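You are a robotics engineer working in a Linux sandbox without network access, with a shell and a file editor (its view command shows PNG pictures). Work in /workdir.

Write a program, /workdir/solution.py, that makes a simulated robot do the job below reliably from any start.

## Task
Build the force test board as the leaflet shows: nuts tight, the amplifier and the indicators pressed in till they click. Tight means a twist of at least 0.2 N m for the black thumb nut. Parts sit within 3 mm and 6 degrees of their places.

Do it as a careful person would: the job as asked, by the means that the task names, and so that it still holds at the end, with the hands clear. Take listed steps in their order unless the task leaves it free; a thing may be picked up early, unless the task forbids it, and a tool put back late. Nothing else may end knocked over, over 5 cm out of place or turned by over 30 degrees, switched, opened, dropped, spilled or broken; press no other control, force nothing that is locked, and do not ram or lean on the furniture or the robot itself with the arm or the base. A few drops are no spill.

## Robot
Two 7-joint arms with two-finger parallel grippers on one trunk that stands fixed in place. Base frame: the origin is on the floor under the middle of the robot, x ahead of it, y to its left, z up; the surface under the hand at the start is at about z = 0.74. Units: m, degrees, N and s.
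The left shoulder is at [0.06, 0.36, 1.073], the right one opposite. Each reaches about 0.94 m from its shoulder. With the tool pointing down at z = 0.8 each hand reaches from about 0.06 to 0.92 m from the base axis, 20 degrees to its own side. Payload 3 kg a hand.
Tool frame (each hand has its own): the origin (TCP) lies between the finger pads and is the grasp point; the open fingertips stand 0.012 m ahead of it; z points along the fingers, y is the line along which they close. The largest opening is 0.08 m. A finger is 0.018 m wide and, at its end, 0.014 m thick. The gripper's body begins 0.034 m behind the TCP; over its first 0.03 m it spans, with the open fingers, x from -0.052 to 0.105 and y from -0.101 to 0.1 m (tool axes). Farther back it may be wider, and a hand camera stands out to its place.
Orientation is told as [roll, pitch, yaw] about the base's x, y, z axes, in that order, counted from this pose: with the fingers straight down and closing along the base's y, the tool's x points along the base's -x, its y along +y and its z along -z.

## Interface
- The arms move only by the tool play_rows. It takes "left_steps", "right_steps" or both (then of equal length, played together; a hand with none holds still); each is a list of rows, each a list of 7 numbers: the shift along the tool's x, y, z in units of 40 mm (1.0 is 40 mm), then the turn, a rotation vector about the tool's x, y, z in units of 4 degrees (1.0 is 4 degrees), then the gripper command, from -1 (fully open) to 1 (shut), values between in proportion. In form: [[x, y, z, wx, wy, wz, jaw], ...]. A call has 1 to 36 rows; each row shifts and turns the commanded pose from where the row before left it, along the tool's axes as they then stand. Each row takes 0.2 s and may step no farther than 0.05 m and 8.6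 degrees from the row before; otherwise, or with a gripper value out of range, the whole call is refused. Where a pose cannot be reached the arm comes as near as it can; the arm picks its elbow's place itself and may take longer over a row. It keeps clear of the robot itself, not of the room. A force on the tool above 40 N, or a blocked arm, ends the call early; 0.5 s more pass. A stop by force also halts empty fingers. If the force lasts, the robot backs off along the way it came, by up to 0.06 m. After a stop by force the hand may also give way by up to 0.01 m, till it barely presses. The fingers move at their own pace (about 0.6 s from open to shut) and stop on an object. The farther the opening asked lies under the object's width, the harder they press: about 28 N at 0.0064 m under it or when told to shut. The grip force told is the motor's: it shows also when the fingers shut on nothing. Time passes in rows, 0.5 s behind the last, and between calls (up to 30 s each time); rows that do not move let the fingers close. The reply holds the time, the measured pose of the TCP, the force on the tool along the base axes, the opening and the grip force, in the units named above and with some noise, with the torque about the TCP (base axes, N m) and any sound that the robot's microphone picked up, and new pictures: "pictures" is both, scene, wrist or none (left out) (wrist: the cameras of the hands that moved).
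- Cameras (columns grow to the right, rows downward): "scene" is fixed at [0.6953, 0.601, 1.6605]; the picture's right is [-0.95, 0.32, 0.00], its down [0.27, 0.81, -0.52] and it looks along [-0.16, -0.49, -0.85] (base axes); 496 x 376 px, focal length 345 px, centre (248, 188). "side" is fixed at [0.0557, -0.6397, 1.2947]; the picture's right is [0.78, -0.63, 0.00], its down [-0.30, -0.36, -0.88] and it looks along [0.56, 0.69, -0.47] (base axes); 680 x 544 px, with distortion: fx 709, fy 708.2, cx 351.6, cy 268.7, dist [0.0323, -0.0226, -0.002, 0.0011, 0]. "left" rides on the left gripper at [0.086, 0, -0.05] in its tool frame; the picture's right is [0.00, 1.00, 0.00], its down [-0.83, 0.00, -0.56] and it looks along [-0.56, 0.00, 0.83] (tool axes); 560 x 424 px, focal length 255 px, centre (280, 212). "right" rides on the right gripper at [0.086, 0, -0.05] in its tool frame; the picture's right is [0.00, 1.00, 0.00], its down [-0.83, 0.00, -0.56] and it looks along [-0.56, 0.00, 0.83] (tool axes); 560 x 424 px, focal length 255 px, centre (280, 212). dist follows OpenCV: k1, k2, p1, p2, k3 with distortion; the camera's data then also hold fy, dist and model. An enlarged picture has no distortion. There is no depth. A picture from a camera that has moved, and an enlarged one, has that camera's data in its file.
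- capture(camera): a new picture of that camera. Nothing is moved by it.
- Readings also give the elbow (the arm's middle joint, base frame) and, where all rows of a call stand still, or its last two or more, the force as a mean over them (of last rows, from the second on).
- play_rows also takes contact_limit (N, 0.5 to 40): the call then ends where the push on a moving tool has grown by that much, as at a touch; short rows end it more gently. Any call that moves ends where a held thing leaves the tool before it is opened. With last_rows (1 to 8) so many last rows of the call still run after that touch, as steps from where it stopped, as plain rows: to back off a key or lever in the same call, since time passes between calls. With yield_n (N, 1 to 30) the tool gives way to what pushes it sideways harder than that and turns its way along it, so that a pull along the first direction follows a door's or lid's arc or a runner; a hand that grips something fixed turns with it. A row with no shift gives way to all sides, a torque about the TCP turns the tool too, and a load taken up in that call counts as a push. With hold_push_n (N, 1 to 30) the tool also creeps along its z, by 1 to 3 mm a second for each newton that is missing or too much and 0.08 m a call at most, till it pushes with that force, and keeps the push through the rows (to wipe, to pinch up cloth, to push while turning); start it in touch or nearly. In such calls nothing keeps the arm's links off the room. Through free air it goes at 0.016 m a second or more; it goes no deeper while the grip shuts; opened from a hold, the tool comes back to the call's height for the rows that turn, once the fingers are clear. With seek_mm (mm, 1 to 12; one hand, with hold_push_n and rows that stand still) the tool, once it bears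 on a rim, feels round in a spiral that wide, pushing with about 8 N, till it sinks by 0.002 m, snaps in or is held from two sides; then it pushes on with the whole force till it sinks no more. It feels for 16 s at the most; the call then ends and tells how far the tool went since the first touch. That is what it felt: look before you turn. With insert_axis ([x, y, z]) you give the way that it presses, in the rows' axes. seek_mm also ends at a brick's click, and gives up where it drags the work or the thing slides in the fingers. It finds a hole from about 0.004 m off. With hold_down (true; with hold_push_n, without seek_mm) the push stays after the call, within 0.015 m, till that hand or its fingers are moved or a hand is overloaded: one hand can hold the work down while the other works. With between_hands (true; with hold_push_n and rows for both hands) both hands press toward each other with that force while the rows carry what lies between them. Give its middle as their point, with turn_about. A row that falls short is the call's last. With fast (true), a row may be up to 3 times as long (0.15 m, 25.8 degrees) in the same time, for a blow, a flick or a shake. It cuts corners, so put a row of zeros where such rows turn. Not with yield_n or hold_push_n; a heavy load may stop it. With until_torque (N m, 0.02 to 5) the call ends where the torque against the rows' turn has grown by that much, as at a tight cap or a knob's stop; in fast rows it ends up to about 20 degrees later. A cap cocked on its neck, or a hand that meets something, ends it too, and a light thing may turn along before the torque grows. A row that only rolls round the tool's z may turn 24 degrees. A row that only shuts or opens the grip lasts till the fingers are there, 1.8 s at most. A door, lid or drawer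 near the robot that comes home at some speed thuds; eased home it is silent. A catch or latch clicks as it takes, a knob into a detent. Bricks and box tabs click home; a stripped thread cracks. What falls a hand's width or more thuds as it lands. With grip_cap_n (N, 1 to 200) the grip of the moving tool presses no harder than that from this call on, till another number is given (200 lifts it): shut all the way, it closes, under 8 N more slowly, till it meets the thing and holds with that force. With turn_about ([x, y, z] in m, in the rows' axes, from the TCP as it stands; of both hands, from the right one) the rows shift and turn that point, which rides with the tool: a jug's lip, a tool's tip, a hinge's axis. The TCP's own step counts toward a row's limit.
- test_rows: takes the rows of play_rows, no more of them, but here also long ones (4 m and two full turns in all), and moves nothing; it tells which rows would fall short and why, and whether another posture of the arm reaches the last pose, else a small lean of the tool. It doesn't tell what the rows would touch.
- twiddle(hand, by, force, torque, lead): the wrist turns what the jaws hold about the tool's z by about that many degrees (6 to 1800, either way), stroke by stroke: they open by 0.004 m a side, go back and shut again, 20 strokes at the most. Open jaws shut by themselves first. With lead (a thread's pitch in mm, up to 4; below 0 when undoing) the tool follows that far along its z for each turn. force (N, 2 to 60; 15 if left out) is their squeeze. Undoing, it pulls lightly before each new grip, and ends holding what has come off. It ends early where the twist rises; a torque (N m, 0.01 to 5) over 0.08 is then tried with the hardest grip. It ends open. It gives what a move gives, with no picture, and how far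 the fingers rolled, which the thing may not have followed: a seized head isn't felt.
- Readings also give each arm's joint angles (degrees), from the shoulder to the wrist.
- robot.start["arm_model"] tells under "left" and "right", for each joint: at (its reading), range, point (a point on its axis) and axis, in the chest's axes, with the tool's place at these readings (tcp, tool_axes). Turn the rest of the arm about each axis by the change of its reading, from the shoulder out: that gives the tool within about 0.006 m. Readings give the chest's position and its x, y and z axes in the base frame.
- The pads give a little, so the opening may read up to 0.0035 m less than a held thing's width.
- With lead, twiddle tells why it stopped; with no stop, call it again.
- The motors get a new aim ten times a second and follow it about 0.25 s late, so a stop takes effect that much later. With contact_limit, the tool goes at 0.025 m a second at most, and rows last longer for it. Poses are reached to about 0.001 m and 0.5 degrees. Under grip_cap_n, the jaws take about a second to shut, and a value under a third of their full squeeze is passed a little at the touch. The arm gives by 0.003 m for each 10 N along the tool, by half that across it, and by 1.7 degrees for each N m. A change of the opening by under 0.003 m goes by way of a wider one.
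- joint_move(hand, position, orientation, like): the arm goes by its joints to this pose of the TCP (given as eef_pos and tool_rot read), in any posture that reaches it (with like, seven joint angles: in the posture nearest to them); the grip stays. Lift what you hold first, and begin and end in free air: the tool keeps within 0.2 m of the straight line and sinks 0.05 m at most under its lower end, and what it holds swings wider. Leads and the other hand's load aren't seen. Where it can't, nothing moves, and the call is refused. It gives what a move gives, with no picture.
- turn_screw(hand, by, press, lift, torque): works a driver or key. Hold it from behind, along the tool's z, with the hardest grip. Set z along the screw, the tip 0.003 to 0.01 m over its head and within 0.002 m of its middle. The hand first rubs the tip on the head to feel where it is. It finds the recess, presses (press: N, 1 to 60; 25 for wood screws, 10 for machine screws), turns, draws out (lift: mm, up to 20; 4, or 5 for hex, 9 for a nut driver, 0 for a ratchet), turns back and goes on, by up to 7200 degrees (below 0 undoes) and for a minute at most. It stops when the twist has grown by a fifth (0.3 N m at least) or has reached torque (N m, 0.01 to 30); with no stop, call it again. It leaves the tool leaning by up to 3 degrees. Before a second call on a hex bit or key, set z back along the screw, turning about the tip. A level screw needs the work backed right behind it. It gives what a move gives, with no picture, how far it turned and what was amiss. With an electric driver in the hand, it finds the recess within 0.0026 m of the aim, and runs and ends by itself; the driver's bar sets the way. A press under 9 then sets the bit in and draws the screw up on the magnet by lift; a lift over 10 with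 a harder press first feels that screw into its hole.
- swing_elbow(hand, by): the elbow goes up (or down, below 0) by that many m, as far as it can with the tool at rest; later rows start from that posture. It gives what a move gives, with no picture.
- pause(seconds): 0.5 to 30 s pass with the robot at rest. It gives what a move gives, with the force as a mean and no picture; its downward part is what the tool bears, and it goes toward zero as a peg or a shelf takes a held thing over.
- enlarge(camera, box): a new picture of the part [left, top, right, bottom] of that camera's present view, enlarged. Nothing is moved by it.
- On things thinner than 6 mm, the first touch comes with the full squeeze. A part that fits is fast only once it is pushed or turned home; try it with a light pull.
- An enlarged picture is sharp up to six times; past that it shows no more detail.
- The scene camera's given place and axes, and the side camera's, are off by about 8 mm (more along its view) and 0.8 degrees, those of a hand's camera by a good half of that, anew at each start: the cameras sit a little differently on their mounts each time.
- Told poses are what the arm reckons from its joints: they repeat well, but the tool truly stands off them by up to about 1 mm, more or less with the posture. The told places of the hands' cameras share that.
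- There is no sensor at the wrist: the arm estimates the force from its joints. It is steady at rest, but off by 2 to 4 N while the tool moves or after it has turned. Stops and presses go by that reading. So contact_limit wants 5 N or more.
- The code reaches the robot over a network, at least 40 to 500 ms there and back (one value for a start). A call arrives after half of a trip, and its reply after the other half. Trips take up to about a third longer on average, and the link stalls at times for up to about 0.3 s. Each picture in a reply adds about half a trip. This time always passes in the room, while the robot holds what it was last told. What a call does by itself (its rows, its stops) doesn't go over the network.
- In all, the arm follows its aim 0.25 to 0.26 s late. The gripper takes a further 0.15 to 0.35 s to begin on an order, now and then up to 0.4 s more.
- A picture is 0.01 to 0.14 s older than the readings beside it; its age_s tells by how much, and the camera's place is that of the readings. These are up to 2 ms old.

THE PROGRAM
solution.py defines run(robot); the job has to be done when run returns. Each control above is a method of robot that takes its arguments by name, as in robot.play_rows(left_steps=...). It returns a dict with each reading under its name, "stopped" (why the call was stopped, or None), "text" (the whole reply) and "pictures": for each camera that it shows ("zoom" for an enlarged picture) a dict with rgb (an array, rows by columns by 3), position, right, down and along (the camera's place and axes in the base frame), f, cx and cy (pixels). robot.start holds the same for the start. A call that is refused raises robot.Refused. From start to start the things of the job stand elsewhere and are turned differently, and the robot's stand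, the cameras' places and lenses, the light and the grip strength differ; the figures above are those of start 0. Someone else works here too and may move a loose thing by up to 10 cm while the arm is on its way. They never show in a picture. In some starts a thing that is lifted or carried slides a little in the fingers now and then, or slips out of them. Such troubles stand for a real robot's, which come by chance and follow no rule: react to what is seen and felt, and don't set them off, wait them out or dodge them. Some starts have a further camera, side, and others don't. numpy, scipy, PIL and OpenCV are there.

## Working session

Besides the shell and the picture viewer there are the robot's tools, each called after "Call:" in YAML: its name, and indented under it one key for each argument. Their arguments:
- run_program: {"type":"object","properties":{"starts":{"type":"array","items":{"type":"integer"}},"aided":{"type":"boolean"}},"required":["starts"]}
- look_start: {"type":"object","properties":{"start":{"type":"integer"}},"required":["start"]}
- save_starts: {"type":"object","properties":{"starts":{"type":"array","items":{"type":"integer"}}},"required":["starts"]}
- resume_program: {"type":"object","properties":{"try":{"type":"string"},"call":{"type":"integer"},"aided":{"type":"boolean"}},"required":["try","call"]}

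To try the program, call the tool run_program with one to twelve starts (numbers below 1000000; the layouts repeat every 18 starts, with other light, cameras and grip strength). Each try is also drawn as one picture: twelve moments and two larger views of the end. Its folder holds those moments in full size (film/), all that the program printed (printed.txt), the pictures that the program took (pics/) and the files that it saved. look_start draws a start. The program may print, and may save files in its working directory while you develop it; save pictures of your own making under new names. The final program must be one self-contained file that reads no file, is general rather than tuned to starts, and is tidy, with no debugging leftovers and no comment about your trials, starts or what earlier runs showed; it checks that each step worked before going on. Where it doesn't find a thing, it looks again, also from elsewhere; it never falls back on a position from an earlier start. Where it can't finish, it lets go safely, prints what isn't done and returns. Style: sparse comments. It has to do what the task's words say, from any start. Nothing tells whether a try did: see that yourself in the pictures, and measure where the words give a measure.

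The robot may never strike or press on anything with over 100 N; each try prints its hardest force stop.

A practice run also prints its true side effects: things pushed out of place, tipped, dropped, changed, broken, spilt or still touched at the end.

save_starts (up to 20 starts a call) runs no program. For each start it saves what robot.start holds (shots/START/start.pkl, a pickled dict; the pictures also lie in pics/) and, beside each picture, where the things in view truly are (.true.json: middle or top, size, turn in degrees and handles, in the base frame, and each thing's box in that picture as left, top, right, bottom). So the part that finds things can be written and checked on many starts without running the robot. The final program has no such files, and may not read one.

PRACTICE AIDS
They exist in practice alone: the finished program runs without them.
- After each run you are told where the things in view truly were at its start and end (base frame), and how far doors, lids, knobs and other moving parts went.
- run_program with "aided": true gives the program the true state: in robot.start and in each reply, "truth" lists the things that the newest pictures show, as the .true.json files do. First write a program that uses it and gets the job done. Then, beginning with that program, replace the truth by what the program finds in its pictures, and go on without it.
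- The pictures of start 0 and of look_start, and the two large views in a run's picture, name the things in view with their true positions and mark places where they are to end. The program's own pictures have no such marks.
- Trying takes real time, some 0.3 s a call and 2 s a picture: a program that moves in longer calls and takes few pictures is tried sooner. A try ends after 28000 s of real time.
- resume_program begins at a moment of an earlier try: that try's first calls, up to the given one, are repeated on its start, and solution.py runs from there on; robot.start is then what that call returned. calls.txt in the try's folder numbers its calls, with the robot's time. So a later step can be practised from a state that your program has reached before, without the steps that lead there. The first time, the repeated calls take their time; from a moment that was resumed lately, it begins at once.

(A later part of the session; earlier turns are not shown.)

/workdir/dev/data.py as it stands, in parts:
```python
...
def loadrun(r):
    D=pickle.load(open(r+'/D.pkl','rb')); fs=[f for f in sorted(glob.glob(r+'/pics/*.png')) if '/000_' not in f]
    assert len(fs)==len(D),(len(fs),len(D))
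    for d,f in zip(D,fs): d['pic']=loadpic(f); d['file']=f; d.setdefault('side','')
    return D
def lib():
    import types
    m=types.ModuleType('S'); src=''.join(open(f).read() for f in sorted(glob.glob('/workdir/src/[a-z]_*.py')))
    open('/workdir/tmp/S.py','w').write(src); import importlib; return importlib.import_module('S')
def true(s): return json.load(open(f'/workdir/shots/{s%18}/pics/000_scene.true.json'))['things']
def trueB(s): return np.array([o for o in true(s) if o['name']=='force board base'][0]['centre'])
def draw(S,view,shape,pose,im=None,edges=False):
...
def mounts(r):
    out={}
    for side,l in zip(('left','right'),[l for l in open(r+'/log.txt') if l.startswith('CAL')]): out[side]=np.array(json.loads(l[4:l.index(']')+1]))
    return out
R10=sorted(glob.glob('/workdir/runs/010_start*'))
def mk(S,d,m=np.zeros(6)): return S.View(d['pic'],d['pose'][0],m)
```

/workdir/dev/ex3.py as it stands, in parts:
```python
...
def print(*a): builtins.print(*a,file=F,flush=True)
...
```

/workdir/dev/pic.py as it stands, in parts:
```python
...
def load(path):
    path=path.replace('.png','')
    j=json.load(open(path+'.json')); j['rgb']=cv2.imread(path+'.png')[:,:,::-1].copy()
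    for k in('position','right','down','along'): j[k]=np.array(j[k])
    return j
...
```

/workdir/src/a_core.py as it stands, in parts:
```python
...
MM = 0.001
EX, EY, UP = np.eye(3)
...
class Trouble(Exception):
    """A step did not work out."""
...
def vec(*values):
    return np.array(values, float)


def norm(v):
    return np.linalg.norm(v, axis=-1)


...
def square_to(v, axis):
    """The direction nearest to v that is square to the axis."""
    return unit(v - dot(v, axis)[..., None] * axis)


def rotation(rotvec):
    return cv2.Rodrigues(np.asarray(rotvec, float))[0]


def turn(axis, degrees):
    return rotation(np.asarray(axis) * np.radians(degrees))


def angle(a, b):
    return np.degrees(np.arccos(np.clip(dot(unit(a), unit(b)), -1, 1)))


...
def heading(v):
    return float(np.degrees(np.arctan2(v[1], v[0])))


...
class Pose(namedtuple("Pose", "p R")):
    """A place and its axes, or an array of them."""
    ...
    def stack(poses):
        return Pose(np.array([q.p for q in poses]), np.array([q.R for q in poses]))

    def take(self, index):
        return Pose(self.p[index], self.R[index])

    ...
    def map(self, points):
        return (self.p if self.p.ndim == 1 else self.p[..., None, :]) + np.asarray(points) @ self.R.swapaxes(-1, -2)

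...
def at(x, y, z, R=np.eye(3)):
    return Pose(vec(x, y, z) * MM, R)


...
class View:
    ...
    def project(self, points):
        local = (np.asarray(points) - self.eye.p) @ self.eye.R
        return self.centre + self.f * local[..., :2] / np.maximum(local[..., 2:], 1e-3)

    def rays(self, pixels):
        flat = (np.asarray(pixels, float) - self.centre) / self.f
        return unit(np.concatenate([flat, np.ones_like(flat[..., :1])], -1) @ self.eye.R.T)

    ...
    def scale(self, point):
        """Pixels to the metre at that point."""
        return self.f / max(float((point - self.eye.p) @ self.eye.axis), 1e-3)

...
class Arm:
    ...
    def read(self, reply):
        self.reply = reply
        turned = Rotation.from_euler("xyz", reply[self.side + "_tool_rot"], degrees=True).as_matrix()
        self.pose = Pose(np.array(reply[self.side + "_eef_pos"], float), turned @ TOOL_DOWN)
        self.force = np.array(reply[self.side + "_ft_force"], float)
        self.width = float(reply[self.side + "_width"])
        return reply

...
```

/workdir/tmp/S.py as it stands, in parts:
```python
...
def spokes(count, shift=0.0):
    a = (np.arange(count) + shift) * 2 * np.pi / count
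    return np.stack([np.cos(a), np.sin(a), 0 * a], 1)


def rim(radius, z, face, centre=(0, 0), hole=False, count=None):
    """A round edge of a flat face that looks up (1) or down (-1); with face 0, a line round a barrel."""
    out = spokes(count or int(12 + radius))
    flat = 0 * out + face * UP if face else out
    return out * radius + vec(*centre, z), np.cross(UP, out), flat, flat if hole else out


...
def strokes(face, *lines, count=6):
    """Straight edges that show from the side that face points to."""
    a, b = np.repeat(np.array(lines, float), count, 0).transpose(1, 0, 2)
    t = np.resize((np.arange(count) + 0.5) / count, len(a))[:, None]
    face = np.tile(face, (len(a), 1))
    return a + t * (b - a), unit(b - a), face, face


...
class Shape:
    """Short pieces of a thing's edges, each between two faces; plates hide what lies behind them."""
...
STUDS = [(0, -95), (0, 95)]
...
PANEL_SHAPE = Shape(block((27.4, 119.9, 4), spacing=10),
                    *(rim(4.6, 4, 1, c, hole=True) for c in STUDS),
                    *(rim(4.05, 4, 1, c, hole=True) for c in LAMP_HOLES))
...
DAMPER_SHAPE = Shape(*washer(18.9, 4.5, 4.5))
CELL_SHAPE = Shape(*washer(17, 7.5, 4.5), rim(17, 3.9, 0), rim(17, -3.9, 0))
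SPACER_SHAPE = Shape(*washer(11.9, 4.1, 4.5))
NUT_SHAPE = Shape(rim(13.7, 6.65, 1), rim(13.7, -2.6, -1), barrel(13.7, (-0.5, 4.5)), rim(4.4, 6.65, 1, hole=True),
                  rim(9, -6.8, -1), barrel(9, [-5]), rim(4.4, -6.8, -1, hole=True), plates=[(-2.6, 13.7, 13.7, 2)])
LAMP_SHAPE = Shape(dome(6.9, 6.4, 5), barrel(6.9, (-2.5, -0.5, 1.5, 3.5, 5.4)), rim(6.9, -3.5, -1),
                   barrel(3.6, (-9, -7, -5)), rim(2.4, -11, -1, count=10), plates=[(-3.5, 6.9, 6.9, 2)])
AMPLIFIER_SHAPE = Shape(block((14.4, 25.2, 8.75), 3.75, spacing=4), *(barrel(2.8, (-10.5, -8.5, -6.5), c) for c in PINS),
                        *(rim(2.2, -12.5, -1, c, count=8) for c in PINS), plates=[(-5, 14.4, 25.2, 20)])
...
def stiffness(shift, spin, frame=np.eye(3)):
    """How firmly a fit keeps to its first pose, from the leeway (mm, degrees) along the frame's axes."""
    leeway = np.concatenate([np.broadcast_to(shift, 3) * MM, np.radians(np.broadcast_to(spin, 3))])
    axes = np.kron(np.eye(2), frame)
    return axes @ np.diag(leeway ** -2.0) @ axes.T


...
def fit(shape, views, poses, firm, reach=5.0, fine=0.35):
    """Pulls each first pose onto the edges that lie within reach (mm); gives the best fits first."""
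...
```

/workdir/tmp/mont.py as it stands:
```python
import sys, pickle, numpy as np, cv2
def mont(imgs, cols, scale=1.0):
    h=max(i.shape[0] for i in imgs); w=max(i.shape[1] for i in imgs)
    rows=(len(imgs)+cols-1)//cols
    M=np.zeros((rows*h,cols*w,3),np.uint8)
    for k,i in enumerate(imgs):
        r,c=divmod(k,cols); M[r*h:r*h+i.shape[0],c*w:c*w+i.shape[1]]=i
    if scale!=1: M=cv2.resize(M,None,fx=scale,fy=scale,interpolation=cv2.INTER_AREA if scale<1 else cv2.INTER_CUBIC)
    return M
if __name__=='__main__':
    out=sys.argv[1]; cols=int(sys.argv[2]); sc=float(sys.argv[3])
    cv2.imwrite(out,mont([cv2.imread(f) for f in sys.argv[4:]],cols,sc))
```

```bash
cd /workdir && cat > src/d_world.py <<'E'


# ---------------------------------------------------------------- the kit and the room round it

class Kind:
    """A kind of part. The fingers hold it on the band of heights, across one of its widths (by tool yaw); mm."""

    def __init__(self, name, shape, tint, band, widths, turns=24, flips=False):
        self.name, self.shape, self.tint, self.band, self.widths, self.flips = name, shape, tint, band, widths, flips
        self.round = turns > 2
        self.radius = float(norm(shape.points).max())
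        self.likenesses = [turn(EY, flip) @ turn(UP, 360 / turns * k) for flip in (0, 180)[:1 + flips] for k in range(turns)]


AMPLIFIER = Kind("amplifier", AMPLIFIER_SHAPE, "green", (-4, 12), {90: 28.8, 0: 50.4}, turns=2)
DAMPER = Kind("rubber damper", DAMPER_SHAPE, "black", (-4.5, 4.5), {0: 38}, flips=True)
CELL = Kind("load cell", CELL_SHAPE, "blue", (-7.5, 7.5), {0: 34}, flips=True)
SPACER = Kind("brass spacer", SPACER_SHAPE, "brass", (-4.1, 4.1), {0: 24}, flips=True)
PANEL = Kind("panel", PANEL_SHAPE, None, (-4, 4), {90: 55, -90: 55}, turns=1)
NUT = Kind("thumb nut", NUT_SHAPE, "black", (-2.6, 6.6), {0: 27.4})
GREEN_LAMP = Kind("green indicator", LAMP_SHAPE, "green", (-3.5, 6), {0: 14})
RED_LAMP = Kind("red indicator", LAMP_SHAPE, "red", (-3.5, 6), {0: 14})
SMALL_KINDS = AMPLIFIER, DAMPER, CELL, SPACER, NUT, GREEN_LAMP, RED_LAMP

Part = namedtuple("Part", "kind pose score")

TABLE_LEVEL, TRAY_LEVEL = -20.5, -10.5
PANEL_REST = at(125, 0, 5.5)
LEAFLET_LEAN = turn(EY, 30)


def slab(x, y, half_x, half_y, top):
    return np.array([(x + a * half_x, y + b * half_y, top) for a in (-1, 1) for b in (-1, 1)]) * MM


def post(x, y, radius, top):
    return (spokes(12) * radius + vec(x, y, top)) * MM


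TRAY_SOLIDS = [slab(45, 0, 130, 389, TRAY_LEVEL), slab(-10, -193.5, 12, 26, -2.5), slab(0, 0, 15, 133, -1),
               *(slab(0, y, 48, 10, -1) for y in (-100, 100)),
               *(slab(125, y, 27, 10, 1.5) for y in (-68, 68)),
               *(post(104.3, -174.4 - 42.6 * k, 10, -0.5) for k in range(5)),
               *(post(-10, y, 3, -5) for y in (-338, -273.5)),
               *(post(x, y, 3, -5) for x in (-5, 100.5) for y in (190, 265, 335))]
BASE_SOLIDS = [slab(0, 0, 40, 125, 0), slab(0, 0, 12, 26, 8), *(post(x, y, 4, 62.5) for x, y in STUDS)]
FENCE_SOLIDS = [slab(0, y, 450, 100, 230) for y in (-680, 680)]


def leaflet_solids(foot):
    steps = np.arange(0, 340, 3)
    return [foot.map(slab(x + 100, 0, 100, 209, z)) for x, z in zip(steps * LEAFLET_LEAN[0, 2], (steps + 3) * LEAFLET_LEAN[2, 2])]


def skin(x, y, z, spacing):
    """Points on the faces of the box with these ranges (mm)."""
    axes = [np.linspace(*span, int(np.ceil(abs(span[1] - span[0]) / spacing)) + 1) for span in (x, y, z)]
    grid = np.stack(np.meshgrid(*axes, indexing="ij"), -1)
    outside = np.ones(grid.shape[:3], bool)
    outside[1:-1, 1:-1, 1:-1] = False
    return grid[outside] * MM


def finger_points(inner, outer):
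    """The room that the fingers sweep between two openings."""
    a, b = inner / 2 / MM, outer / 2 / MM
    one = np.vstack([skin((-9, 9), (a, b + 14.5), (-5.5, 12), 6), skin((-10.5, 10.5), (a + 8, b + 26), (-34, -5.5), 8)])
    return np.vstack([one, one * vec(1, -1, 1)])


BODY_POINTS = np.vstack([skin((-15, 15), (-102, 102), (-40, -34), 14), skin((-20, 20), (-102, 102), (-51, -50), 14),
                         skin((-27, 27), (-102, 102), (-112, -66), 18), skin((-53, -30), (-32, 32), (-83, -45), 14),
                         skin((28, 80), (-6, 6), (-95, -76), 14),
                         skin((-12, 12), (-12, 12), (-12, 12), 12) @ turn(EY, -34).T + vec(93, 0, -66) * MM,
                         *((spokes(18) * 48 - z * UP) * MM for z in range(112, 260, 18))])


class Terrain:
    """The heights of things round the board, on a millimetre grid."""

    def __init__(self, corner, height):
        self.corner, self.height, self.widened = corner, height, {}

    @staticmethod
    def table(board):
        return Terrain(board.p[:2] - vec(0.45, 0.7), np.full((900, 1400), board.p[2] + TABLE_LEVEL * MM, np.float32))

    def plus(self, solids):
        height = self.height.copy()
        for points in solids:
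            cells = np.clip(np.rint((points[:, :2] - self.corner) / MM), 0, np.array(height.shape) - 1).astype(np.int32)
            (x0, y0), (x1, y1) = cells.min(0), cells.max(0) + 1
            cover = np.zeros((x1 - x0, y1 - y0), np.float32)
            cv2.fillConvexPoly(cover, cv2.convexHull(np.int32(cells[:, ::-1] - (y0, x0))), float(points[:, 2].max()))
            np.maximum(height[x0:x1, y0:y1], cover, out=height[x0:x1, y0:y1])
        return Terrain(self.corner, height)

    def above(self, points, margin=0):
        """How far the points lie over the highest thing within that margin (mm) of them."""
        if margin not in self.widened:
            self.widened[margin] = cv2.dilate(self.height, np.ones((2 * margin + 1,) * 2, np.uint8))
        x, y = (np.clip(((points[..., k] - self.corner[k]) / MM + 0.5).astype(np.int32), 0, self.height.shape[k] - 1)
                for k in (0, 1))
        return points[..., 2] - self.widened[margin][x, y]

    def gaps(self, poses, points, *margins):
        """For each margin and pose, the least height of these points of the tool over the terrain."""
        gaps = np.empty((len(margins), len(poses.p)))
        for first in range(0, len(poses.p), 200):
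            placed = poses.take(slice(first, first + 200)).map(points)
            gaps[:, first:first + 200] = [self.above(placed, margin).min(1) for margin in margins]
        return gaps

    def crowding(self, poses, fingers):
        """0 for a hand with room round it, more where it is tight, infinite where it would touch."""
        cost = np.full(len(poses.p), np.inf)
        close, wide = self.gaps(poses, fingers, 2, 7) / MM
        free = np.flatnonzero(close > 1.8)
        body_close, body_wide = self.gaps(poses.take(free), BODY_POINTS, 7, 18) / MM
        tight = (0.6 * np.clip(3.5 - close[free], 0, 2) + 0.25 * np.clip(1.8 - wide[free], 0, 5)
                 + 0.2 * np.clip(10 - body_close, 0, 8) + 0.05 * np.clip(12 - body_wide, 0, 25))
        cost[free] = np.where(body_close > 3, tight, np.inf)
        return cost

    def first_hit(self, eye, ray, lift):
        """Where a ray comes down to that height over the terrain."""
        points = eye + np.arange(0.05, 0.8, 2 * MM)[:, None] * ray
        return points[np.argmax(self.above(points) < lift)]
E
cat > src/e_see.py <<'E'


# ---------------------------------------------------------------- finding the parts

LEAFLET_SHAPE = Shape(strokes(-EX, [(0, -207, 2), (0, 207, 2)], [(0, -207, 2), (0, -207, 120)], [(0, 207, 2), (0, 207, 120)],
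                              [(0, -190, 18), (0, -10, 18)], [(0, -190, 75), (0, -10, 75)], [(0, -190, 18), (0, -190, 75)],
                              [(0, -10, 18), (0, -10, 75)], [(0, -185, 69), (0, -15, 69)], [(0, -185, 25), (0, -15, 25)], count=12))
LEAFLET_PRINT = np.array([(0, -215, 12), (0, 215, 12), (0, 215, 345), (0, -215, 345)]) * MM
OPEN_FINGERS = finger_points(0.08, 0.08)
LEAST_TINT = {"red": 0.25, "green": 0.25, "brass": 0.15, "blue": 0.02, "black": 0.2}


def tint_mask(view, tint):
    r, g, b = cv2.split(np.log(cv2.GaussianBlur(view.rgb, (0, 0), 0.8).astype(np.float32) + 12))
    red, blue = r - g, b - (r + g) / 2
    if tint == "black":
        light = (r + g + b) / 3
        size = int(0.05 * view.f / 0.25) | 1
        dark = cv2.morphologyEx(light, cv2.MORPH_BLACKHAT, np.ones((size, size), np.uint8))
        return (dark > 0.3) & (np.hypot(red, blue) < 0.3)
    return {"red": red > 0.5, "green": (red < -0.3) & (blue < 0.2), "brass": (blue < -0.4) & (np.abs(red - 0.15) < 0.25),
            "blue": blue > 0.36, "any": np.hypot(red, blue - 0.05) > 0.27}[tint]


def outline(view, *clouds, grow=0):
    """The pixels that these convex clouds of points cover."""
    mask = np.zeros(view.rgb.shape[:2], np.uint8)
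    for points in clouds:
        pixels = np.clip(view.project(points), -5000, 5000)
        cv2.fillConvexPoly(mask, cv2.convexHull(np.int32(np.rint(pixels))), 1)
    return cv2.dilate(mask, np.ones((2 * grow + 1,) * 2, np.uint8)) > 0


def own_fingers(view):
    return outline(view, *np.split(view.tool.map(OPEN_FINGERS), 2), grow=4)


def large_patches(view, mask):
    _, labels, stats, _ = cv2.connectedComponentsWithStats(np.uint8(mask))
    return mask & (stats[:, cv2.CC_STAT_AREA] > 2600)[labels]


def shows(view, mask, points):
    """Whether the points fall on the picture, and on the mask."""
    pixels = np.rint(view.project(points))
    inside = view.inside(pixels)
    u, v = np.moveaxis(np.where(inside[..., None], pixels, 0).astype(np.int32), -1, 0)
    return inside, inside & mask[v, u]


def find_leaflet(views, tray):
    """The middle of the foot of the leaflet, which leans behind the tray."""
    guesses = [tray @ at(x, y, TABLE_LEVEL, turn(UP, yaw) @ LEAFLET_LEAN)
               for x in range(195, 260, 8) for y in range(-45, 46, 10) for yaw in range(-8, 9, 4)]
    best = fit(LEAFLET_SHAPE, views, guesses, stiffness((30, 30, 0.5), (0.3, 0.3, 5)), fine=1.0)[0]
    if best.score < 0.4:
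        raise Trouble("the leaflet doesn't show")
    return Pose(best.pose.p, best.pose.R @ LEAFLET_LEAN.T)


def tall_things(views, tray):
    """Columns round the large coloured things beside the tray, carved out by all the views."""
    solids = []
    masks = [(large_patches(view, tint_mask(view, "any")), own_fingers(view)) for view in views]
    for sign in (-1, 1):
        grid = np.mgrid[-250:250:5, 400:590:5, 40:270:10].transpose(1, 2, 3, 0) * vec(1, sign, 1)
        points = tray.map(grid * MM)
        votes, free = np.zeros(grid.shape[:3], int), np.zeros(grid.shape[:3], bool)
        for view, (coloured, hidden) in zip(views, masks):
            seen, taken = shows(view, ndimage.binary_closing(np.pad(coloured, 4, "edge"), iterations=3)[4:-4, 4:-4], points)
            votes += taken
            free |= seen & ~taken & ~shows(view, hidden, points)[1]
        tops = (grid[..., 2] * ((votes > 1) & ~free)).max(2)
        solids += [tray.map(slab(*grid[i, j, 0, :2], 3, 3, tops[i, j] + 10)) for i, j in zip(*np.nonzero(tops))]
    return solids


def sightings(view, tint, ground, leaflet):
    """Places where the view shows a patch of that tint, with the patches' sizes."""
    mask = tint_mask(view, tint) & ~own_fingers(view) & ~outline(view, leaflet.map(LEAFLET_PRINT @ LEAFLET_LEAN.T))
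    if tint == "black":
        share = cv2.GaussianBlur(np.float32(mask), (0, 0), 5)
        mask = (share > 0.5) & (share > cv2.dilate(share, np.ones((15, 15), np.uint8)) - 0.08)
    else:
        mask &= ~large_patches(view, mask)
    _, _, stats, centres = cv2.connectedComponentsWithStats(np.uint8(mask))
    for area, centre in zip(stats[1:, cv2.CC_STAT_AREA], centres[1:]):
        ray = view.rays(centre)
        place = ground.first_hit(view.eye.p, ray, 8 * MM)
        if area >= 10 and view.inside(centre, 6):
            yield place + (tint == "blue") * 12 * MM * square_to(ray, UP), np.sqrt(area) / view.scale(place)


def guesses(kind, place):
    tilts = [rotation(way * np.radians(tilt)) for tilt in range(0, 91 if kind.flips else 181, 30)
             for way in spokes(max(1, round(10 * np.sin(np.radians(tilt)))))]
    if kind.round:
        return [Pose(place + 6 * MM * way, R) for R in tilts for way in (*spokes(5), 0 * UP)]
    return [Pose(place, R @ turn(UP, yaw)) for R in tilts for yaw in range(0, 180, 22)]


def tint_share(kind, views, pose):
    masks = ((tint_mask(view, kind.tint), outline(view, pose.map(kind.shape.points))) for view in views)
    return max((tinted & covered).sum() / (covered.sum() + 1) for tinted, covered in masks)


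def recognise(kind, views, place, ground):
    """The likeliest pose of such a part lying near that place; its score is 0 if the tint is wrong."""
    def rating(found):
        hover = ground.above(found.pose.map(kind.shape.points)).min() / MM
        return found.score - 0.03 * np.clip(abs(hover) - 2.5, 0, 10)

    best = max(fit(kind.shape, views, guesses(kind, place), stiffness(30, 90)), key=rating)
    return Part(kind, best.pose, rating(best) * (tint_share(kind, views, best.pose) > LEAST_TINT[kind.tint]))


def find_parts(views, ground, leaflet):
    """All that may be a loose part in these wide views, the likeliest first."""
    hidden, parts = [own_fingers(view) for view in views], []
    for tint in LEAST_TINT:
        seen = [found for view in views for found in sightings(view, tint, ground, leaflet)]
        while seen:
            near = [norm(place - seen[0][0]) < 16 * MM for place, _ in seen]
            place, size = (np.median(column, 0) for column in zip(*itertools.compress(seen, near)))
            seen = [found for found, taken in zip(seen, near) if not taken]
            good = [view for view, mask in zip(views, hidden) if np.subtract(*np.int8(shows(view, mask, place)))]
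            good = sorted(good, key=lambda view: -view.scale(place))[:4]
            kinds = [kind for kind in SMALL_KINDS if kind.tint == tint and (tint != "green" or kind.round == (size < 24 * MM))]
            parts += [recognise(kind, good, place, ground) for kind in kinds if good]
    return distinct(part for part in parts if part.score > 0.25)


def distinct(parts):
    kept = []
    for part in sorted(parts, key=lambda part: -part.score):
        if all(norm(part.pose.p - other.pose.p) > 0.6 * (part.kind.radius + other.kind.radius) for other in kept):
            kept.append(part)
    return kept
E
cat > dev/t_sur.py <<'E'
import sys,time; sys.path.insert(0,'/workdir/dev')
from data import *
S=lib(); from S import *
np.set_printoptions(precision=1,suppress=True,linewidth=200)
M=pickle.load(open('/workdir/tmp/mounts.pkl','rb')); ims=[]
for r in R10[int(sys.argv[1]):int(sys.argv[2])]:
    s=int(r[-2:]); D=loadrun(r); B=trueB(s); B[2]=.7605; tray=Pose(B,np.eye(3)); t=time.time()
    V=[mk(S,d,M[s,d['side']]) for d in D if d['tag']=='survey']
    g=[tray @ at(x, y, TABLE_LEVEL, turn(UP, yaw) @ LEAFLET_LEAN) for x in range(195, 260, 8) for y in range(-45, 46, 10) for yaw in range(-8, 9, 4)]
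    F=fit(LEAFLET_SHAPE, [V[i] for i in(1,2,4,5)], g, stiffness((30, 30, 0.5), (0.3, 0.3, 5)), fine=1.0)
    L=Pose(F[0].pose.p,F[0].pose.R@LEAFLET_LEAN.T); print(s,'leaflet',(L.p-B)*1e3,'%.1f'%heading(L.R[:,0]),['%.2f'%f.score for f in F[::3]],'%.1fs'%(time.time()-t))
    tall=tall_things(V,tray); print(' tall',len(tall),'%.1fs'%(time.time()-t))
    G=Terrain.table(tray).plus([tray.map(x) for x in TRAY_SOLIDS+BASE_SOLIDS]+leaflet_solids(L)+[(tray@PANEL_REST).map(PANEL_SHAPE.points)])
    P=find_parts(V,G,L); print(' parts',len(P),'%.1fs'%(time.time()-t))
    T=[o for o in true(s) if 'base' not in o['name'] and 'panel' not in o['name']]; used=set(); out=[]
    for o in T:
        c=[k for k,p in enumerate(P) if p.kind.name in o['name'] and norm(p.pose.p-o['centre'])<.015]
        if not c: print('  MISSED',o['name'],(np.array(o['centre'])-B)*1e3,o['tilt']); continue
        p=P[c[0]]; used.add(c[0]); tl=angle(p.pose.axis,UP); tl=min(tl,180-tl) if p.kind.flips else tl
        out.append('%s %.2f e%.0f t%d/%d'%(p.kind.name.split()[-1][:3],p.score,norm(p.pose.p-o['centre'])*1e3,o['tilt'],tl))
    print('  ',' | '.join(out)); print('   false:',' | '.join('%s %.2f %s'%(p.kind.name.split()[-1][:3],p.score,np.int32((p.pose.p-B)*1e3)) for k,p in enumerate(P) if k not in used))
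    ims+=[draw(S,V[5],LEAFLET_SHAPE,F[0].pose)]
cv2.imwrite('/workdir/tmp/m.png',mont(ims,3,1))
E
rm -f tmp/m.png; python3 dev/t_sur.py 0 8
```

```text
37 leaflet [211.4 -37.4 -19.7] -1.3 ['0.55', '0.49', '0.47', '0.45'] 1.0s
 tall 248 1.3s
 parts 42 30.3s
  MISSED load cell [191.  250.   -7.5] 19
   dam 0.75 e1 t0/4 | cel 0.53 e1 t0/2 | spa 0.70 e1 t0/11 | dam 0.84 e1 t24/26 | spa 0.40 e2 t0/13 | nut 0.67 e1 t0/7 | nut 0.80 e1 t0/2 | amp 0.76 e1 t0/2 | ind 0.78 e2 t0/5 | ind 0.78 e3 t90/66 | ind 0.66 e1 t0/9 | ind 0.43 e5 t90/71 | ind 0.91 e2 t0/14
   false: dam 0.64 [151 288   8] | nut 0.62 [-33  -4   6] | dam 0.54 [157 361   1] | dam 0.52 [113 654 -10] | nut 0.51 [-34 -93  12] | dam 0.50 [193 250  -8] | dam 0.49 [ 156 -235    2] | nut 0.48 [168  55   0] | dam 0.47 [-21 582 -12] | nut 0.45 [ -77 -108    0] | nut 0.44 [  1 -16  21] | dam 0.43 [ 83 -83   7] | nut 0.43 [ 2  7 17] | nut 0.43 [193  69 -11] | nut 0.42 [ 152 -206    4] | dam 0.41 [150 163   8] | nut 0.39 [84 82  2] | nut 0.39 [-84 319   0] | nut 0.38 [-45 -39   1] | nut 0.38 [ 67 682 -11] | dam 0.36 [-43  95  -2] | nut 0.36 [-70 382   1] | dam 0.34 [ 98 -56  -2] | nut 0.33 [126 579  -4] | dam 0.32 [-79   8   0] | nut 0.32 [  69 -495   -5] | nut 0.27 [ 56 108  -3] | nut 0.27 [ -78 -376   -5] | nut 0.26 [  67 -446   -4]
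39 leaflet [216.2 -48.  -21.5] -0.7 ['0.48', '0.45', '0.42', '0.40'] 0.9s
 tall 251 1.1s
 parts 42 34.0s
   dam 0.84 e1 t19/20 | cel 0.73 e1 t0/1 | spa 0.86 e1 t0/1 | dam 0.88 e1 t0/2 | cel 0.68 e1 t0/1 | spa 0.50 e1 t33/34 | nut 0.70 e1 t0/7 | nut 0.38 e4 t0/30 | amp 0.83 e1 t0/1 | ind 0.64 e1 t0/5 | ind 0.73 e1 t0/12 | ind 0.70 e1 t0/9 | ind 0.75 e1 t0/12 | ind 0.62 e3 t0/16
   false: nut 0.61 [-72 338  -1] | dam 0.60 [153 168   5] | ind 0.57 [181 774 -12] | dam 0.56 [151 145   8] | nut 0.49 [ 1 -6 18] | ind 0.48 [ 51 676 -16] | nut 0.48 [109 656 -11] | nut 0.44 [-25 585 -12] | ind 0.43 [ 66 740 -12] | dam 0.41 [ 96 -93   2] | nut 0.41 [ 448 -307  -14] | dam 0.40 [-66 375   5] | nut 0.38 [ 150 -138    6] | nut 0.38 [117 583 -13] | nut 0.37 [ -77 -375   -4] | nut 0.37 [ -28 -186   -1] | nut 0.37 [  67 -500  -10] | nut 0.36 [ -29 -211    6] | nut 0.33 [ 82 -72   3] | dam 0.33 [-60 246  -5] | nut 0.33 [-83 251  -1] | nut 0.32 [98  2 -4] | dam 0.30 [ 77 680  -9] | nut 0.29 [-48  25   5] | nut 0.26 [-126   39  -10] | nut 0.26 [ 152 -184    4] | nut 0.25 [ 55 103  -1] | nut 0.25 [-47   5   0]
41 leaflet [216.4  47.  -21.6] 0.6 ['0.50', '0.47', '0.42', '0.36'] 0.8s
 tall 274 1.0s
 parts 45 30.5s
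  MISSED rubber damper [-72.   82.   -5.5] 0
  MISSED load cell [-90.  246.   -4.5] 34
   dam 0.76 e1 t0/2 | cel 0.54 e1 t34/34 | spa 0.49 e2 t0/10 | spa 0.67 e1 t0/4 | nut 0.78 e1 t0/5 | nut 0.47 e3 t180/13 | amp 0.74 e1 t0/1 | ind 0.85 e2 t0/16 | ind 0.74 e3 t0/9 | ind 0.79 e1 t0/11 | ind 0.79 e1 t0/16 | ind 0.73 e2 t0/10
   false: nut 0.63 [-72 330  -1] | nut 0.62 [-72 241   0] | ind 0.57 [169 731 -15] | ind 0.56 [182 774 -13] | ind 0.53 [ 79 699 -12] | nut 0.52 [153 134   2] | nut 0.50 [-78 290  -3] | dam 0.50 [439 301 -13] | nut 0.45 [-18 584 -12] | nut 0.44 [-8  0 16] | ind 0.43 [ 47 670 -12] | nut 0.43 [ -78 -369   -1] | ind 0.42 [108 665 -13] | nut 0.41 [-78 -17  -2] | nut 0.41 [ 152 -228    2] | dam 0.40 [96 33  0] | ind 0.39 [105 724  -9] | nut 0.39 [81 64  5] | dam 0.39 [ 444 -167  128] | nut 0.39 [ -46 -100    9] | nut 0.39 [-78  34   1] | nut 0.36 [104 580  -9] | nut 0.36 [-71 382   0] | dam 0.36 [ 73 679  -9] | dam 0.35 [ 27 106  16] | dam 0.34 [ 262 -896  -10] | nut 0.33 [ 83 -91   2] | nut 0.33 [  69 -495   -3] | dam 0.31 [-44  28   3] | nut 0.30 [ -29 -208    0] | nut 0.27 [ -33 -114    8] | dam 0.27 [-43 113  -5] | dam 0.27 [ 95 -35   1]
42 leaflet [204.3  -8.8 -20.2] 0.7 ['0.56', '0.50', '0.47', '0.44'] 0.8s
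 tall 267 1.0s
 parts 41 29.0s
   dam 0.79 e1 t0/1 | cel 0.68 e1 t0/2 | spa 0.75 e0 t0/6 | dam 0.77 e2 t0/2 | cel 0.64 e1 t0/1 | spa 0.81 e1 t0/3 | nut 0.67 e1 t0/5 | nut 0.78 e3 t0/1 | amp 0.79 e2 t19/18 | ind 0.74 e3 t0/4 | ind 0.81 e3 t0/7 | ind 0.72 e1 t0/4 | ind 0.29 e1 t146/144 | ind 0.80 e3 t0/12
   false: dam 0.69 [153 322   7] | ind 0.57 [144 715 -12] | nut 0.56 [-78 -36   1] | nut 0.52 [-78 285   1] | nut 0.48 [106 652 -12] | nut 0.44 [-78  95  -2] | nut 0.43 [ 83 -89   2] | cel 0.43 [149 673 -12] | nut 0.42 [ 445 -237  -13] | nut 0.42 [ -8 586 -13] | nut 0.41 [-8  1 18] | nut 0.40 [148 293   8] | nut 0.37 [ 151 -229    5] | cel 0.37 [ 35 718 -13] | nut 0.37 [107 584 -13] | nut 0.36 [-71 382   0] | dam 0.36 [ 77 680  -9] | nut 0.35 [-82 331  -1] | nut 0.34 [  75 -496   -9] | nut 0.32 [-46  15   3] | nut 0.31 [ 148 -137    9] | dam 0.31 [ -80 -370   -2] | cel 0.31 [148 777 -12] | nut 0.31 [ -29 -196    0] | nut 0.30 [ -78 -235   -4] | nut 0.29 [447 219 -15] | cel 0.27 [  4 724 -11]
43 leaflet [218.   47.2 -20.4] -0.1 ['0.36', '0.33', '0.31', '0.30'] 1.0s
 tall 228 1.3s
 parts 38 25.8s
   dam 0.77 e1 t0/3 | cel 0.64 e1 t0/1 | spa 0.44 e2 t90/88 | dam 0.83 e1 t20/22 | cel 0.57 e1 t0/2 | spa 0.48 e2 t0/9 | nut 0.84 e1 t0/3 | nut 0.81 e2 t0/3 | amp 0.67 e3 t18/15 | ind 0.80 e3 t0/11 | ind 0.70 e5 t0/23 | ind 0.71 e3 t90/77 | ind 0.77 e3 t0/22 | ind 0.72 e2 t0/16
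   false: nut 0.55 [439 315 -10] | nut 0.52 [102 655 -10] | nut 0.51 [ 73 678 -11] | nut 0.47 [ 2 -4 16] | nut 0.46 [-72 331  -4] | nut 0.44 [-57 -50 275] | nut 0.42 [ 134 -215    1] | dam 0.40 [-89 229  -4] | nut 0.38 [ 83 -87   1] | nut 0.38 [ 172 -124   -2] | nut 0.37 [-77 -12  -1] | nut 0.37 [85 83  0] | nut 0.36 [-16 584 -13] | dam 0.36 [88 25  0] | nut 0.35 [  63 -495   -3] | nut 0.34 [-77 108  -1] | dam 0.34 [-44 -95   7] | nut 0.33 [-75 381   2] | nut 0.31 [ 91 578  -7] | dam 0.30 [31 96 12] | nut 0.30 [  77 -389    5] | dam 0.29 [98 -9 -1] | dam 0.28 [ -79 -372   -5] | cel 0.26 [ 33 703 -14]
46 leaflet [233.4  42.1 -20.5] -2.0 ['0.55', '0.50', '0.49', '0.46'] 0.7s
 tall 265 0.9s
 parts 35 26.2s
  MISSED green indicator [-195.  -342.   -13.5] 90
   dam 0.85 e1 t0/2 | cel 0.70 e1 t22/22 | spa 0.78 e1 t0/1 | dam 0.86 e1 t26/26 | cel 0.69 e1 t0/2 | spa 0.88 e1 t0/0 | nut 0.74 e1 t0/1 | nut 0.81 e1 t0/2 | amp 0.75 e2 t28/27 | ind 0.77 e1 t0/6 | ind 0.84 e1 t0/9 | ind 0.63 e1 t0/3 | ind 0.90 e1 t0/6
   false: ind 0.81 [ -25 -733  -11] | dam 0.61 [153 290   5] | nut 0.60 [-72 278  -1] | nut 0.47 [ 1 -7 18] | nut 0.47 [437 279 -11] | nut 0.44 [102 655 -11] | nut 0.42 [-79 227  -5] | nut 0.42 [ 73 676 -11] | nut 0.41 [-34 -90  12] | nut 0.40 [83 92  2] | dam 0.39 [97 56  0] | nut 0.38 [ -78 -376   -5] | ind 0.37 [136 717 -13] | nut 0.37 [-72 375   0] | dam 0.34 [130 576  -4] | nut 0.33 [-49 -28   6] | nut 0.32 [ 158 -337    0] | nut 0.31 [  68 -497  -10] | nut 0.31 [-19 580 -12] | nut 0.27 [  79 -295    1] | nut 0.25 [-56 107   0] | nut 0.25 [ 53 103   0]
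47 leaflet [213.5 -21.9 -20.5] 1.8 ['0.55', '0.50', '0.47', '0.47'] 0.8s
 tall 241 1.0s
 parts 47 30.5s
   dam 0.77 e1 t21/21 | cel 0.68 e2 t0/6 | spa 0.76 e2 t0/4 | dam 0.90 e1 t0/2 | cel 0.75 e1 t0/4 | spa 0.80 e1 t0/6 | nut 0.57 e2 t48/50 | nut 0.83 e1 t0/4 | amp 0.64 e8 t90/87 | ind 0.75 e2 t0/12 | ind 0.60 e2 t0/12 | ind 0.90 e2 t0/11 | ind 0.63 e1 t0/6 | ind 0.76 e2 t0/12
   false: dam 0.62 [153 139   6] | nut 0.60 [-72 302   0] | dam 0.49 [-80 331   0] | nut 0.49 [ -29 -185    3] | nut 0.49 [ 156 -233    0] | nut 0.47 [-20 582 -13] | nut 0.46 [ 1 -7 19] | nut 0.45 [ 84 -88   1] | nut 0.43 [ 69 684 -13] | dam 0.41 [-65 375   5] | cel 0.41 [148 673 -11] | dam 0.40 [407 191   6] | dam 0.39 [100  49  -4] | dam 0.39 [-80 242  -2] | dam 0.38 [ 99 653 -11] | nut 0.36 [-78  20  -2] | nut 0.36 [-78 107  -2] | nut 0.36 [  74 -496   -7] | nut 0.36 [ 444 -260  -14] | nut 0.35 [-78   0  -2] | nut 0.35 [-36 102   7] | dam 0.35 [-43 -95  -5] | nut 0.33 [118 583  -9] | dam 0.32 [ 99 -64  -4] | cel 0.32 [ 35 723 -12] | nut 0.31 [149 299   7] | cel 0.28 [153 779 -14] | dam 0.27 [113 384  -1] | dam 0.27 [100   8  -5] | nut 0.26 [  84 -108    0] | nut 0.26 [84 89  1] | nut 0.26 [-33 -75   1] | cel 0.25 [ 96 752 -12]
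52 leaflet [220.   -3.6 -20. ] -0.2 ['0.56', '0.53', '0.52', '0.49'] 0.7s
 tall 306 0.9s
 parts 37 28.6s
  MISSED black thumb nut [-72.  -87.   -3.5] 0
   dam 0.72 e1 t0/1 | cel 0.75 e2 t0/2 | spa 0.86 e2 t0/2 | dam 0.71 e2 t0/1 | cel 0.56 e3 t0/0 | spa 0.45 e4 t28/45 | nut 0.74 e3 t0/10 | amp 0.61 e2 t0/3 | ind 0.69 e3 t0/15 | ind 0.51 e3 t0/15 | ind 0.68 e3 t0/20 | ind 0.68 e2 t0/11 | ind 0.55 e1 t0/9
   false: nut 0.65 [-72 278   0] | ind 0.62 [180 775 -13] | ind 0.53 [136 712 -11] | dam 0.53 [111 652  -9] | ind 0.51 [ 62 743 -13] | nut 0.49 [-78  18  -1] | nut 0.44 [-72 332  -5] | nut 0.41 [ 75 677 -12] | nut 0.40 [ 152 -160    4] | nut 0.40 [ 2  2 16] | nut 0.39 [83 79  4] | dam 0.37 [155 139   4] | nut 0.37 [-71 381   0] | nut 0.36 [  73 -494   -6] | nut 0.36 [ 84 108   1] | nut 0.35 [ 68 580  -7] | nut 0.35 [-73 243   0] | nut 0.35 [437 224 -11] | dam 0.33 [-36 -76  10] | nut 0.32 [ -29 -188    2] | nut 0.29 [128 581  -9] | dam 0.29 [337 211  -4] | nut 0.29 [ 84 -87   1] | dam 0.29 [ -43 -113   -2]
```

View /workdir/tmp/m.png

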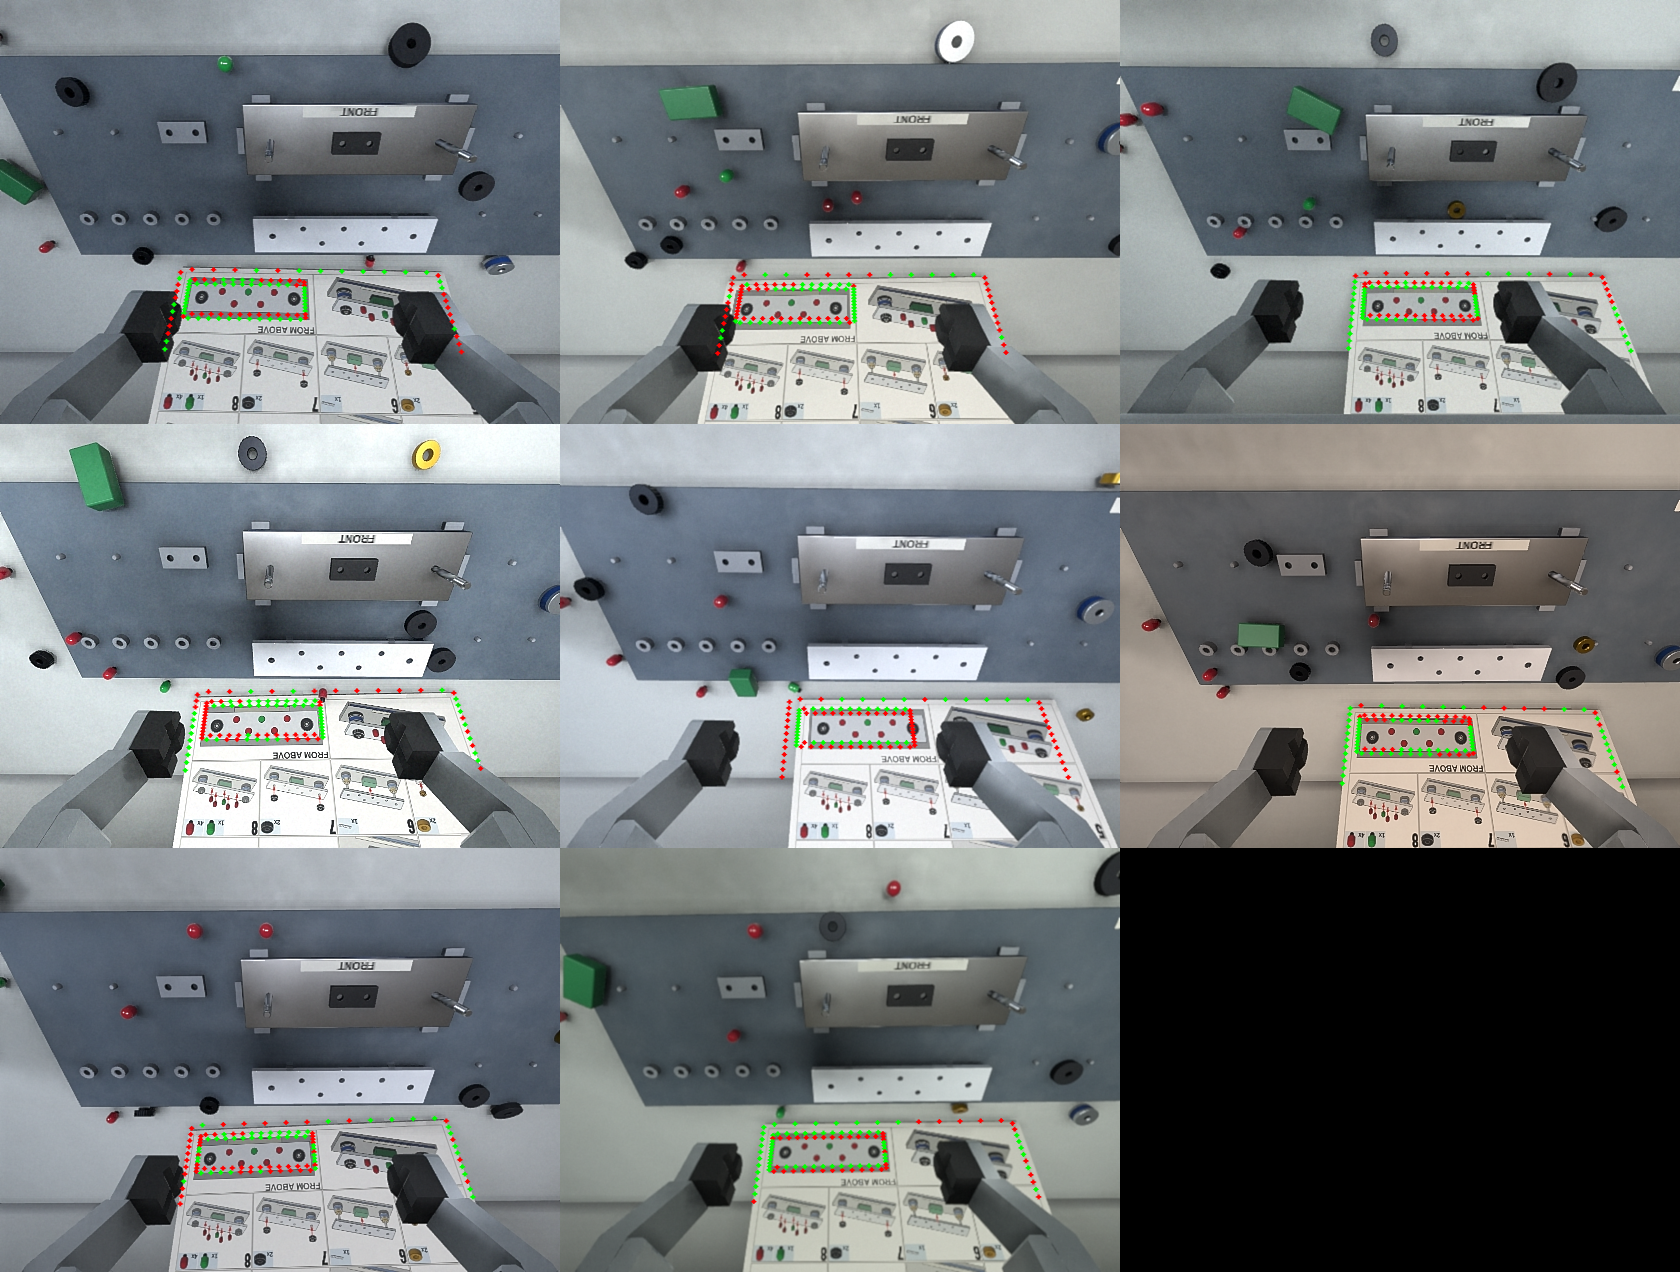

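```bash
cd /workdir && cat > dev/t_leaf.py <<'E'
import sys,time; sys.path.insert(0,'/workdir/dev')
from data import *
S=lib(); from S import *
np.set_printoptions(precision=2,suppress=True,linewidth=200)
M=pickle.load(open('/workdir/tmp/mounts.pkl','rb')); data=[]
def make(w,b,y0,y1,z0,z1,i0,i1,c0,c1,cz,cr):
    L=[[(0,-w,b),(0,w,b)],[(0,-w,b),(0,-w,120)],[(0,w,b),(0,w,120)],*([(0,y0,z),(0,y1,z)] for z in(z0,z1)),*([(0,y,z0),(0,y,z1)] for y in(y0,y1)),*([(0,y0+5,z),(0,y1-5,z)] for z in(i0,i1))]
    R=turn(EY,-90); discs=[tuple(a@R.T for a in rim(cr,0,1,(cz,c))) for c in(c0,c1)]
    return Shape(strokes(-EX,*L,count=12),*discs)
x=np.array([207,3,-190,-10,20,79,28,70,-169,-32,49,9.5])
for r in R10:
    s=int(r[-2:]); D=loadrun(r); B=trueB(s); B[2]=.7605; tray=Pose(B,np.eye(3))
    V=[mk(S,d,M[s,d['side']]) for d in D if d['tag']=='survey']; V=[V[i] for i in(1,2,4,5)]
    g=[tray @ at(a, y, TABLE_LEVEL, turn(UP, yaw) @ LEAFLET_LEAN) for a in range(195, 260, 8) for y in range(-90, 91, 10) for yaw in range(-6, 7, 4)]
    F=fit(make(*x),V,g,stiffness((30,30,.5),(.3,4,5)),fine=1.0); data.append((V,F[0].pose,B)); print(s,F[0].score,(F[0].pose.p-B)*1e3,angle(F[0].pose.axis,UP))
def score(x,show=False):
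    sh=make(*x); F=[fit(sh,V,[p],stiffness((9,9,.3),(.3,4,5)),reach=2,fine=.8)[0] for V,p,c in data]
    if show:
        for f,d in zip(F,data): print('%.2f'%f.score,(f.pose.p-d[2])*1e3,'%.1f'%angle(f.pose.axis,UP))
    return np.mean([f.score for f in F])
best=score(x)
for st in(2,1,.5):
    for i in range(len(x)):
        for sg in(1,-1):
            y=x.copy(); y[i]+=sg*st; v=score(y)
            if v>best: best,x=v,y; break
print(x,best); score(x,True)
E
python3 dev/t_leaf.py
```

```text
37 0.6070087769877593 [209.58 -31.23 -20.43] 27.542234944093348
39 0.5947630604384716 [221.17 -54.35 -19.99] 28.133383883871307
41 0.6207742610885173 [222.62  51.07 -20.35] 24.63101420000786
42 0.7057640455132209 [212.09  -9.62 -19.87] 24.24680320297471
43 0.6040106280081255 [217.15  69.11 -20.77] 25.99021189918765
46 0.5783893141176963 [234.54  41.98 -20.42] 29.729301175736396
47 0.7004462011435758 [221.12 -23.2  -20.36] 24.698237753809007
52 0.6216317756740926 [220.72  -2.65 -20.74] 29.254009459165864
[ 210.     4.5 -188.    -8.5   19.    79.    29.5   69.  -170.5  -31.    49.5    9. ] 0.7943154802690144
0.82 [208.09 -32.28 -20.3 ] 28.9
0.82 [220.28 -56.26 -19.67] 28.7
0.76 [220.74  49.65 -20.01] 28.2
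0.81 [210.67 -10.86 -19.61] 27.5
0.77 [215.47  67.77 -20.59] 28.8
0.70 [232.79  44.65 -20.23] 29.2
0.87 [219.6  -24.8  -20.11] 28.0
0.81 [217.88   0.26 -20.52] 28.8
```

```bash
cd /workdir && python3 - <<'E'
p='/workdir/src/e_see.py'; s=open(p).read()
a=s.index('LEAFLET_SHAPE ='); b=s.index('LEAFLET_PRINT')
s=s[:a]+s[b:]
s=s.replace('''        return (dark > 0.3) & (np.hypot(red, blue) < 0.3)''','''        return (dark > 0.3) & (light < np.percentile(light[::4, ::4], 75) - 0.95) & (np.hypot(red, blue) < 0.3)''')
s=s.replace("for x in range(195, 260, 8) for y in range(-45, 46, 10) for yaw in range(-8, 9, 4)]","for x in range(195, 260, 8) for y in range(-110, 111, 10) for yaw in range(-6, 7, 4)]")
s=s.replace("if best.score < 0.4:","if best.score < 0.5:")
s=s.replace("def sightings(view, tint, ground, leaflet):","def sightings(view, tint, ground, leaflet):")
s=s.replace("if area >= 10 and view.inside(centre, 6):","if area >= 10 and view.inside(centre, 6) and ground.holds(place):")
open(p,'w').write(s)
p='/workdir/src/b_shapes.py'; s=open(p).read()
s+='''LEAFLET_SHAPE = Shape(strokes(-EX, [(0, -210, 4.5), (0, 210, 4.5)], *([(0, y, 4.5), (0, y, 120)] for y in (-210, 210)),
                              *([(0, -185, z), (0, -12, z)] for z in (19, 29.5, 69, 79)),
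                              *([(0, y, 19), (0, y, 79)] for y in (-188, -8.5)), count=12),
                      *([a @ turn(EY, 90) for a in rim(9, 0, 1, (49.5, y))] for y in (-170.5, -31)))
'''
open(p,'w').write(s)
p='/workdir/src/d_world.py'; s=open(p).read()
s=s.replace("LEAFLET_LEAN = turn(EY, 30)","LEAFLET_LEAN = turn(EY, 28.5)")
s=s.replace("slab(x + 100, 0, 100, 209, z)","slab(x + 100, 0, 100, 211, z + 2)")
s=s.replace('''    def above(self, points, margin=0):''','''    def holds(self, place):
        """Whether that place lies in the part of the table that the hands work on."""
        return bool(np.all(np.abs(place[:2] - self.corner - vec(0.47, 0.7)) < vec(0.32, 0.56)))

    def above(self, points, margin=0):''')
open(p,'w').write(s)
p='/workdir/dev/t_sur.py'; s=open(p).read()
a=s.index("    g=[tray"); b=s.index("    tall=tall")
s=s[:a]+"    L=find_leaflet([V[i] for i in(1,2,4,5)],tray); print(s,'leaflet',(L.p-B)*1e3,'%.1f'%heading(L.R[:,0]))\n"+s[b:]
s=s.replace("ims+=[draw(S,V[5],LEAFLET_SHAPE,F[0].pose)]","""for v in (V[1],V[4]):
        im=v.rgb[:,:,::-1].copy(); im[tint_mask(v,'black'),2]=255; im[own_fingers(v),0]=255; im[large_patches(v,tint_mask(v,'any')),0]=255; ims.append(im)""")
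open(p,'w').write(s)
E
rm -f tmp/m.png; python3 dev/t_sur.py 0 8 | grep -v "^   dam"; python3 - <<'E'
import cv2
m=cv2.imread('/workdir/tmp/m.png'); cv2.imwrite('/workdir/tmp/m.png',m[:424*3])
E
```

```text
37 leaflet [208.3 -32.3 -20.3] -1.2
 tall 248 1.6s
 parts 20 8.9s
   false: nut 0.46 [ 2 -1 18] | nut 0.40 [82 75  5] | nut 0.34 [90 18  0] | nut 0.34 [ 84 -90   1] | nut 0.33 [  66 -495   -8] | dam 0.28 [96 -5 -3]
39 leaflet [220.5 -56.3 -19.8] 1.0
 tall 251 1.7s
 parts 17 9.3s
   false: nut 0.48 [ 1  1 18] | nut 0.37 [ -30 -207    6] | nut 0.37 [  73 -496   -8]
41 leaflet [220.6  49.6 -19.9] 0.7
 tall 274 1.6s
 parts 18 8.8s
  MISSED load cell [-90.  246.   -4.5] 34
   false: dam 0.43 [83 70  6] | nut 0.39 [-8  0 14] | nut 0.37 [  66 -496   -9] | nut 0.35 [ 84 -97   0] | cel 0.35 [-72 256  -7]
42 leaflet [210.3 -10.9 -19.5] 1.6
 tall 267 1.6s
 parts 17 6.8s
   false: nut 0.40 [ 2  3 15] | nut 0.39 [ 84 -91   1] | nut 0.35 [  73 -494   -6]
43 leaflet [215.5  67.8 -20.5] 0.6
 tall 228 1.7s
 parts 18 8.9s
   false: nut 0.50 [ 2 -7 18] | dam 0.40 [ 98 -93  -2] | nut 0.35 [96 51 -9] | nut 0.35 [  63 -495   -3]
46 leaflet [232.7  44.7 -20.1] -1.0
 tall 265 2.1s
 parts 20 9.8s
  MISSED green indicator [-195.  -342.   -13.5] 90
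   false: nut 0.39 [82 88  4] | dam 0.37 [327 262  51] | nut 0.33 [ 83 -87   2] | nut 0.33 [ 4  0 10] | nut 0.32 [  66 -497  -10] | dam 0.29 [98 22  0] | nut 0.27 [  79 -295    1]
47 leaflet [219.3 -24.8 -19.9] 2.8
 tall 241 1.7s
 parts 19 9.1s
   false: dam 0.49 [98 27 -1] | nut 0.47 [ 0  5 21] | nut 0.45 [ 84 -91   0] | nut 0.36 [  74 -496   -7] | nut 0.29 [85 94  0]
52 leaflet [217.9   0.3 -20.4] 0.2
 tall 306 1.7s
 parts 18 7.6s
   false: nut 0.39 [ 2  2 16] | nut 0.38 [83 76  4] | nut 0.36 [  74 -495   -8] | nut 0.28 [ 84 -90   1]
```

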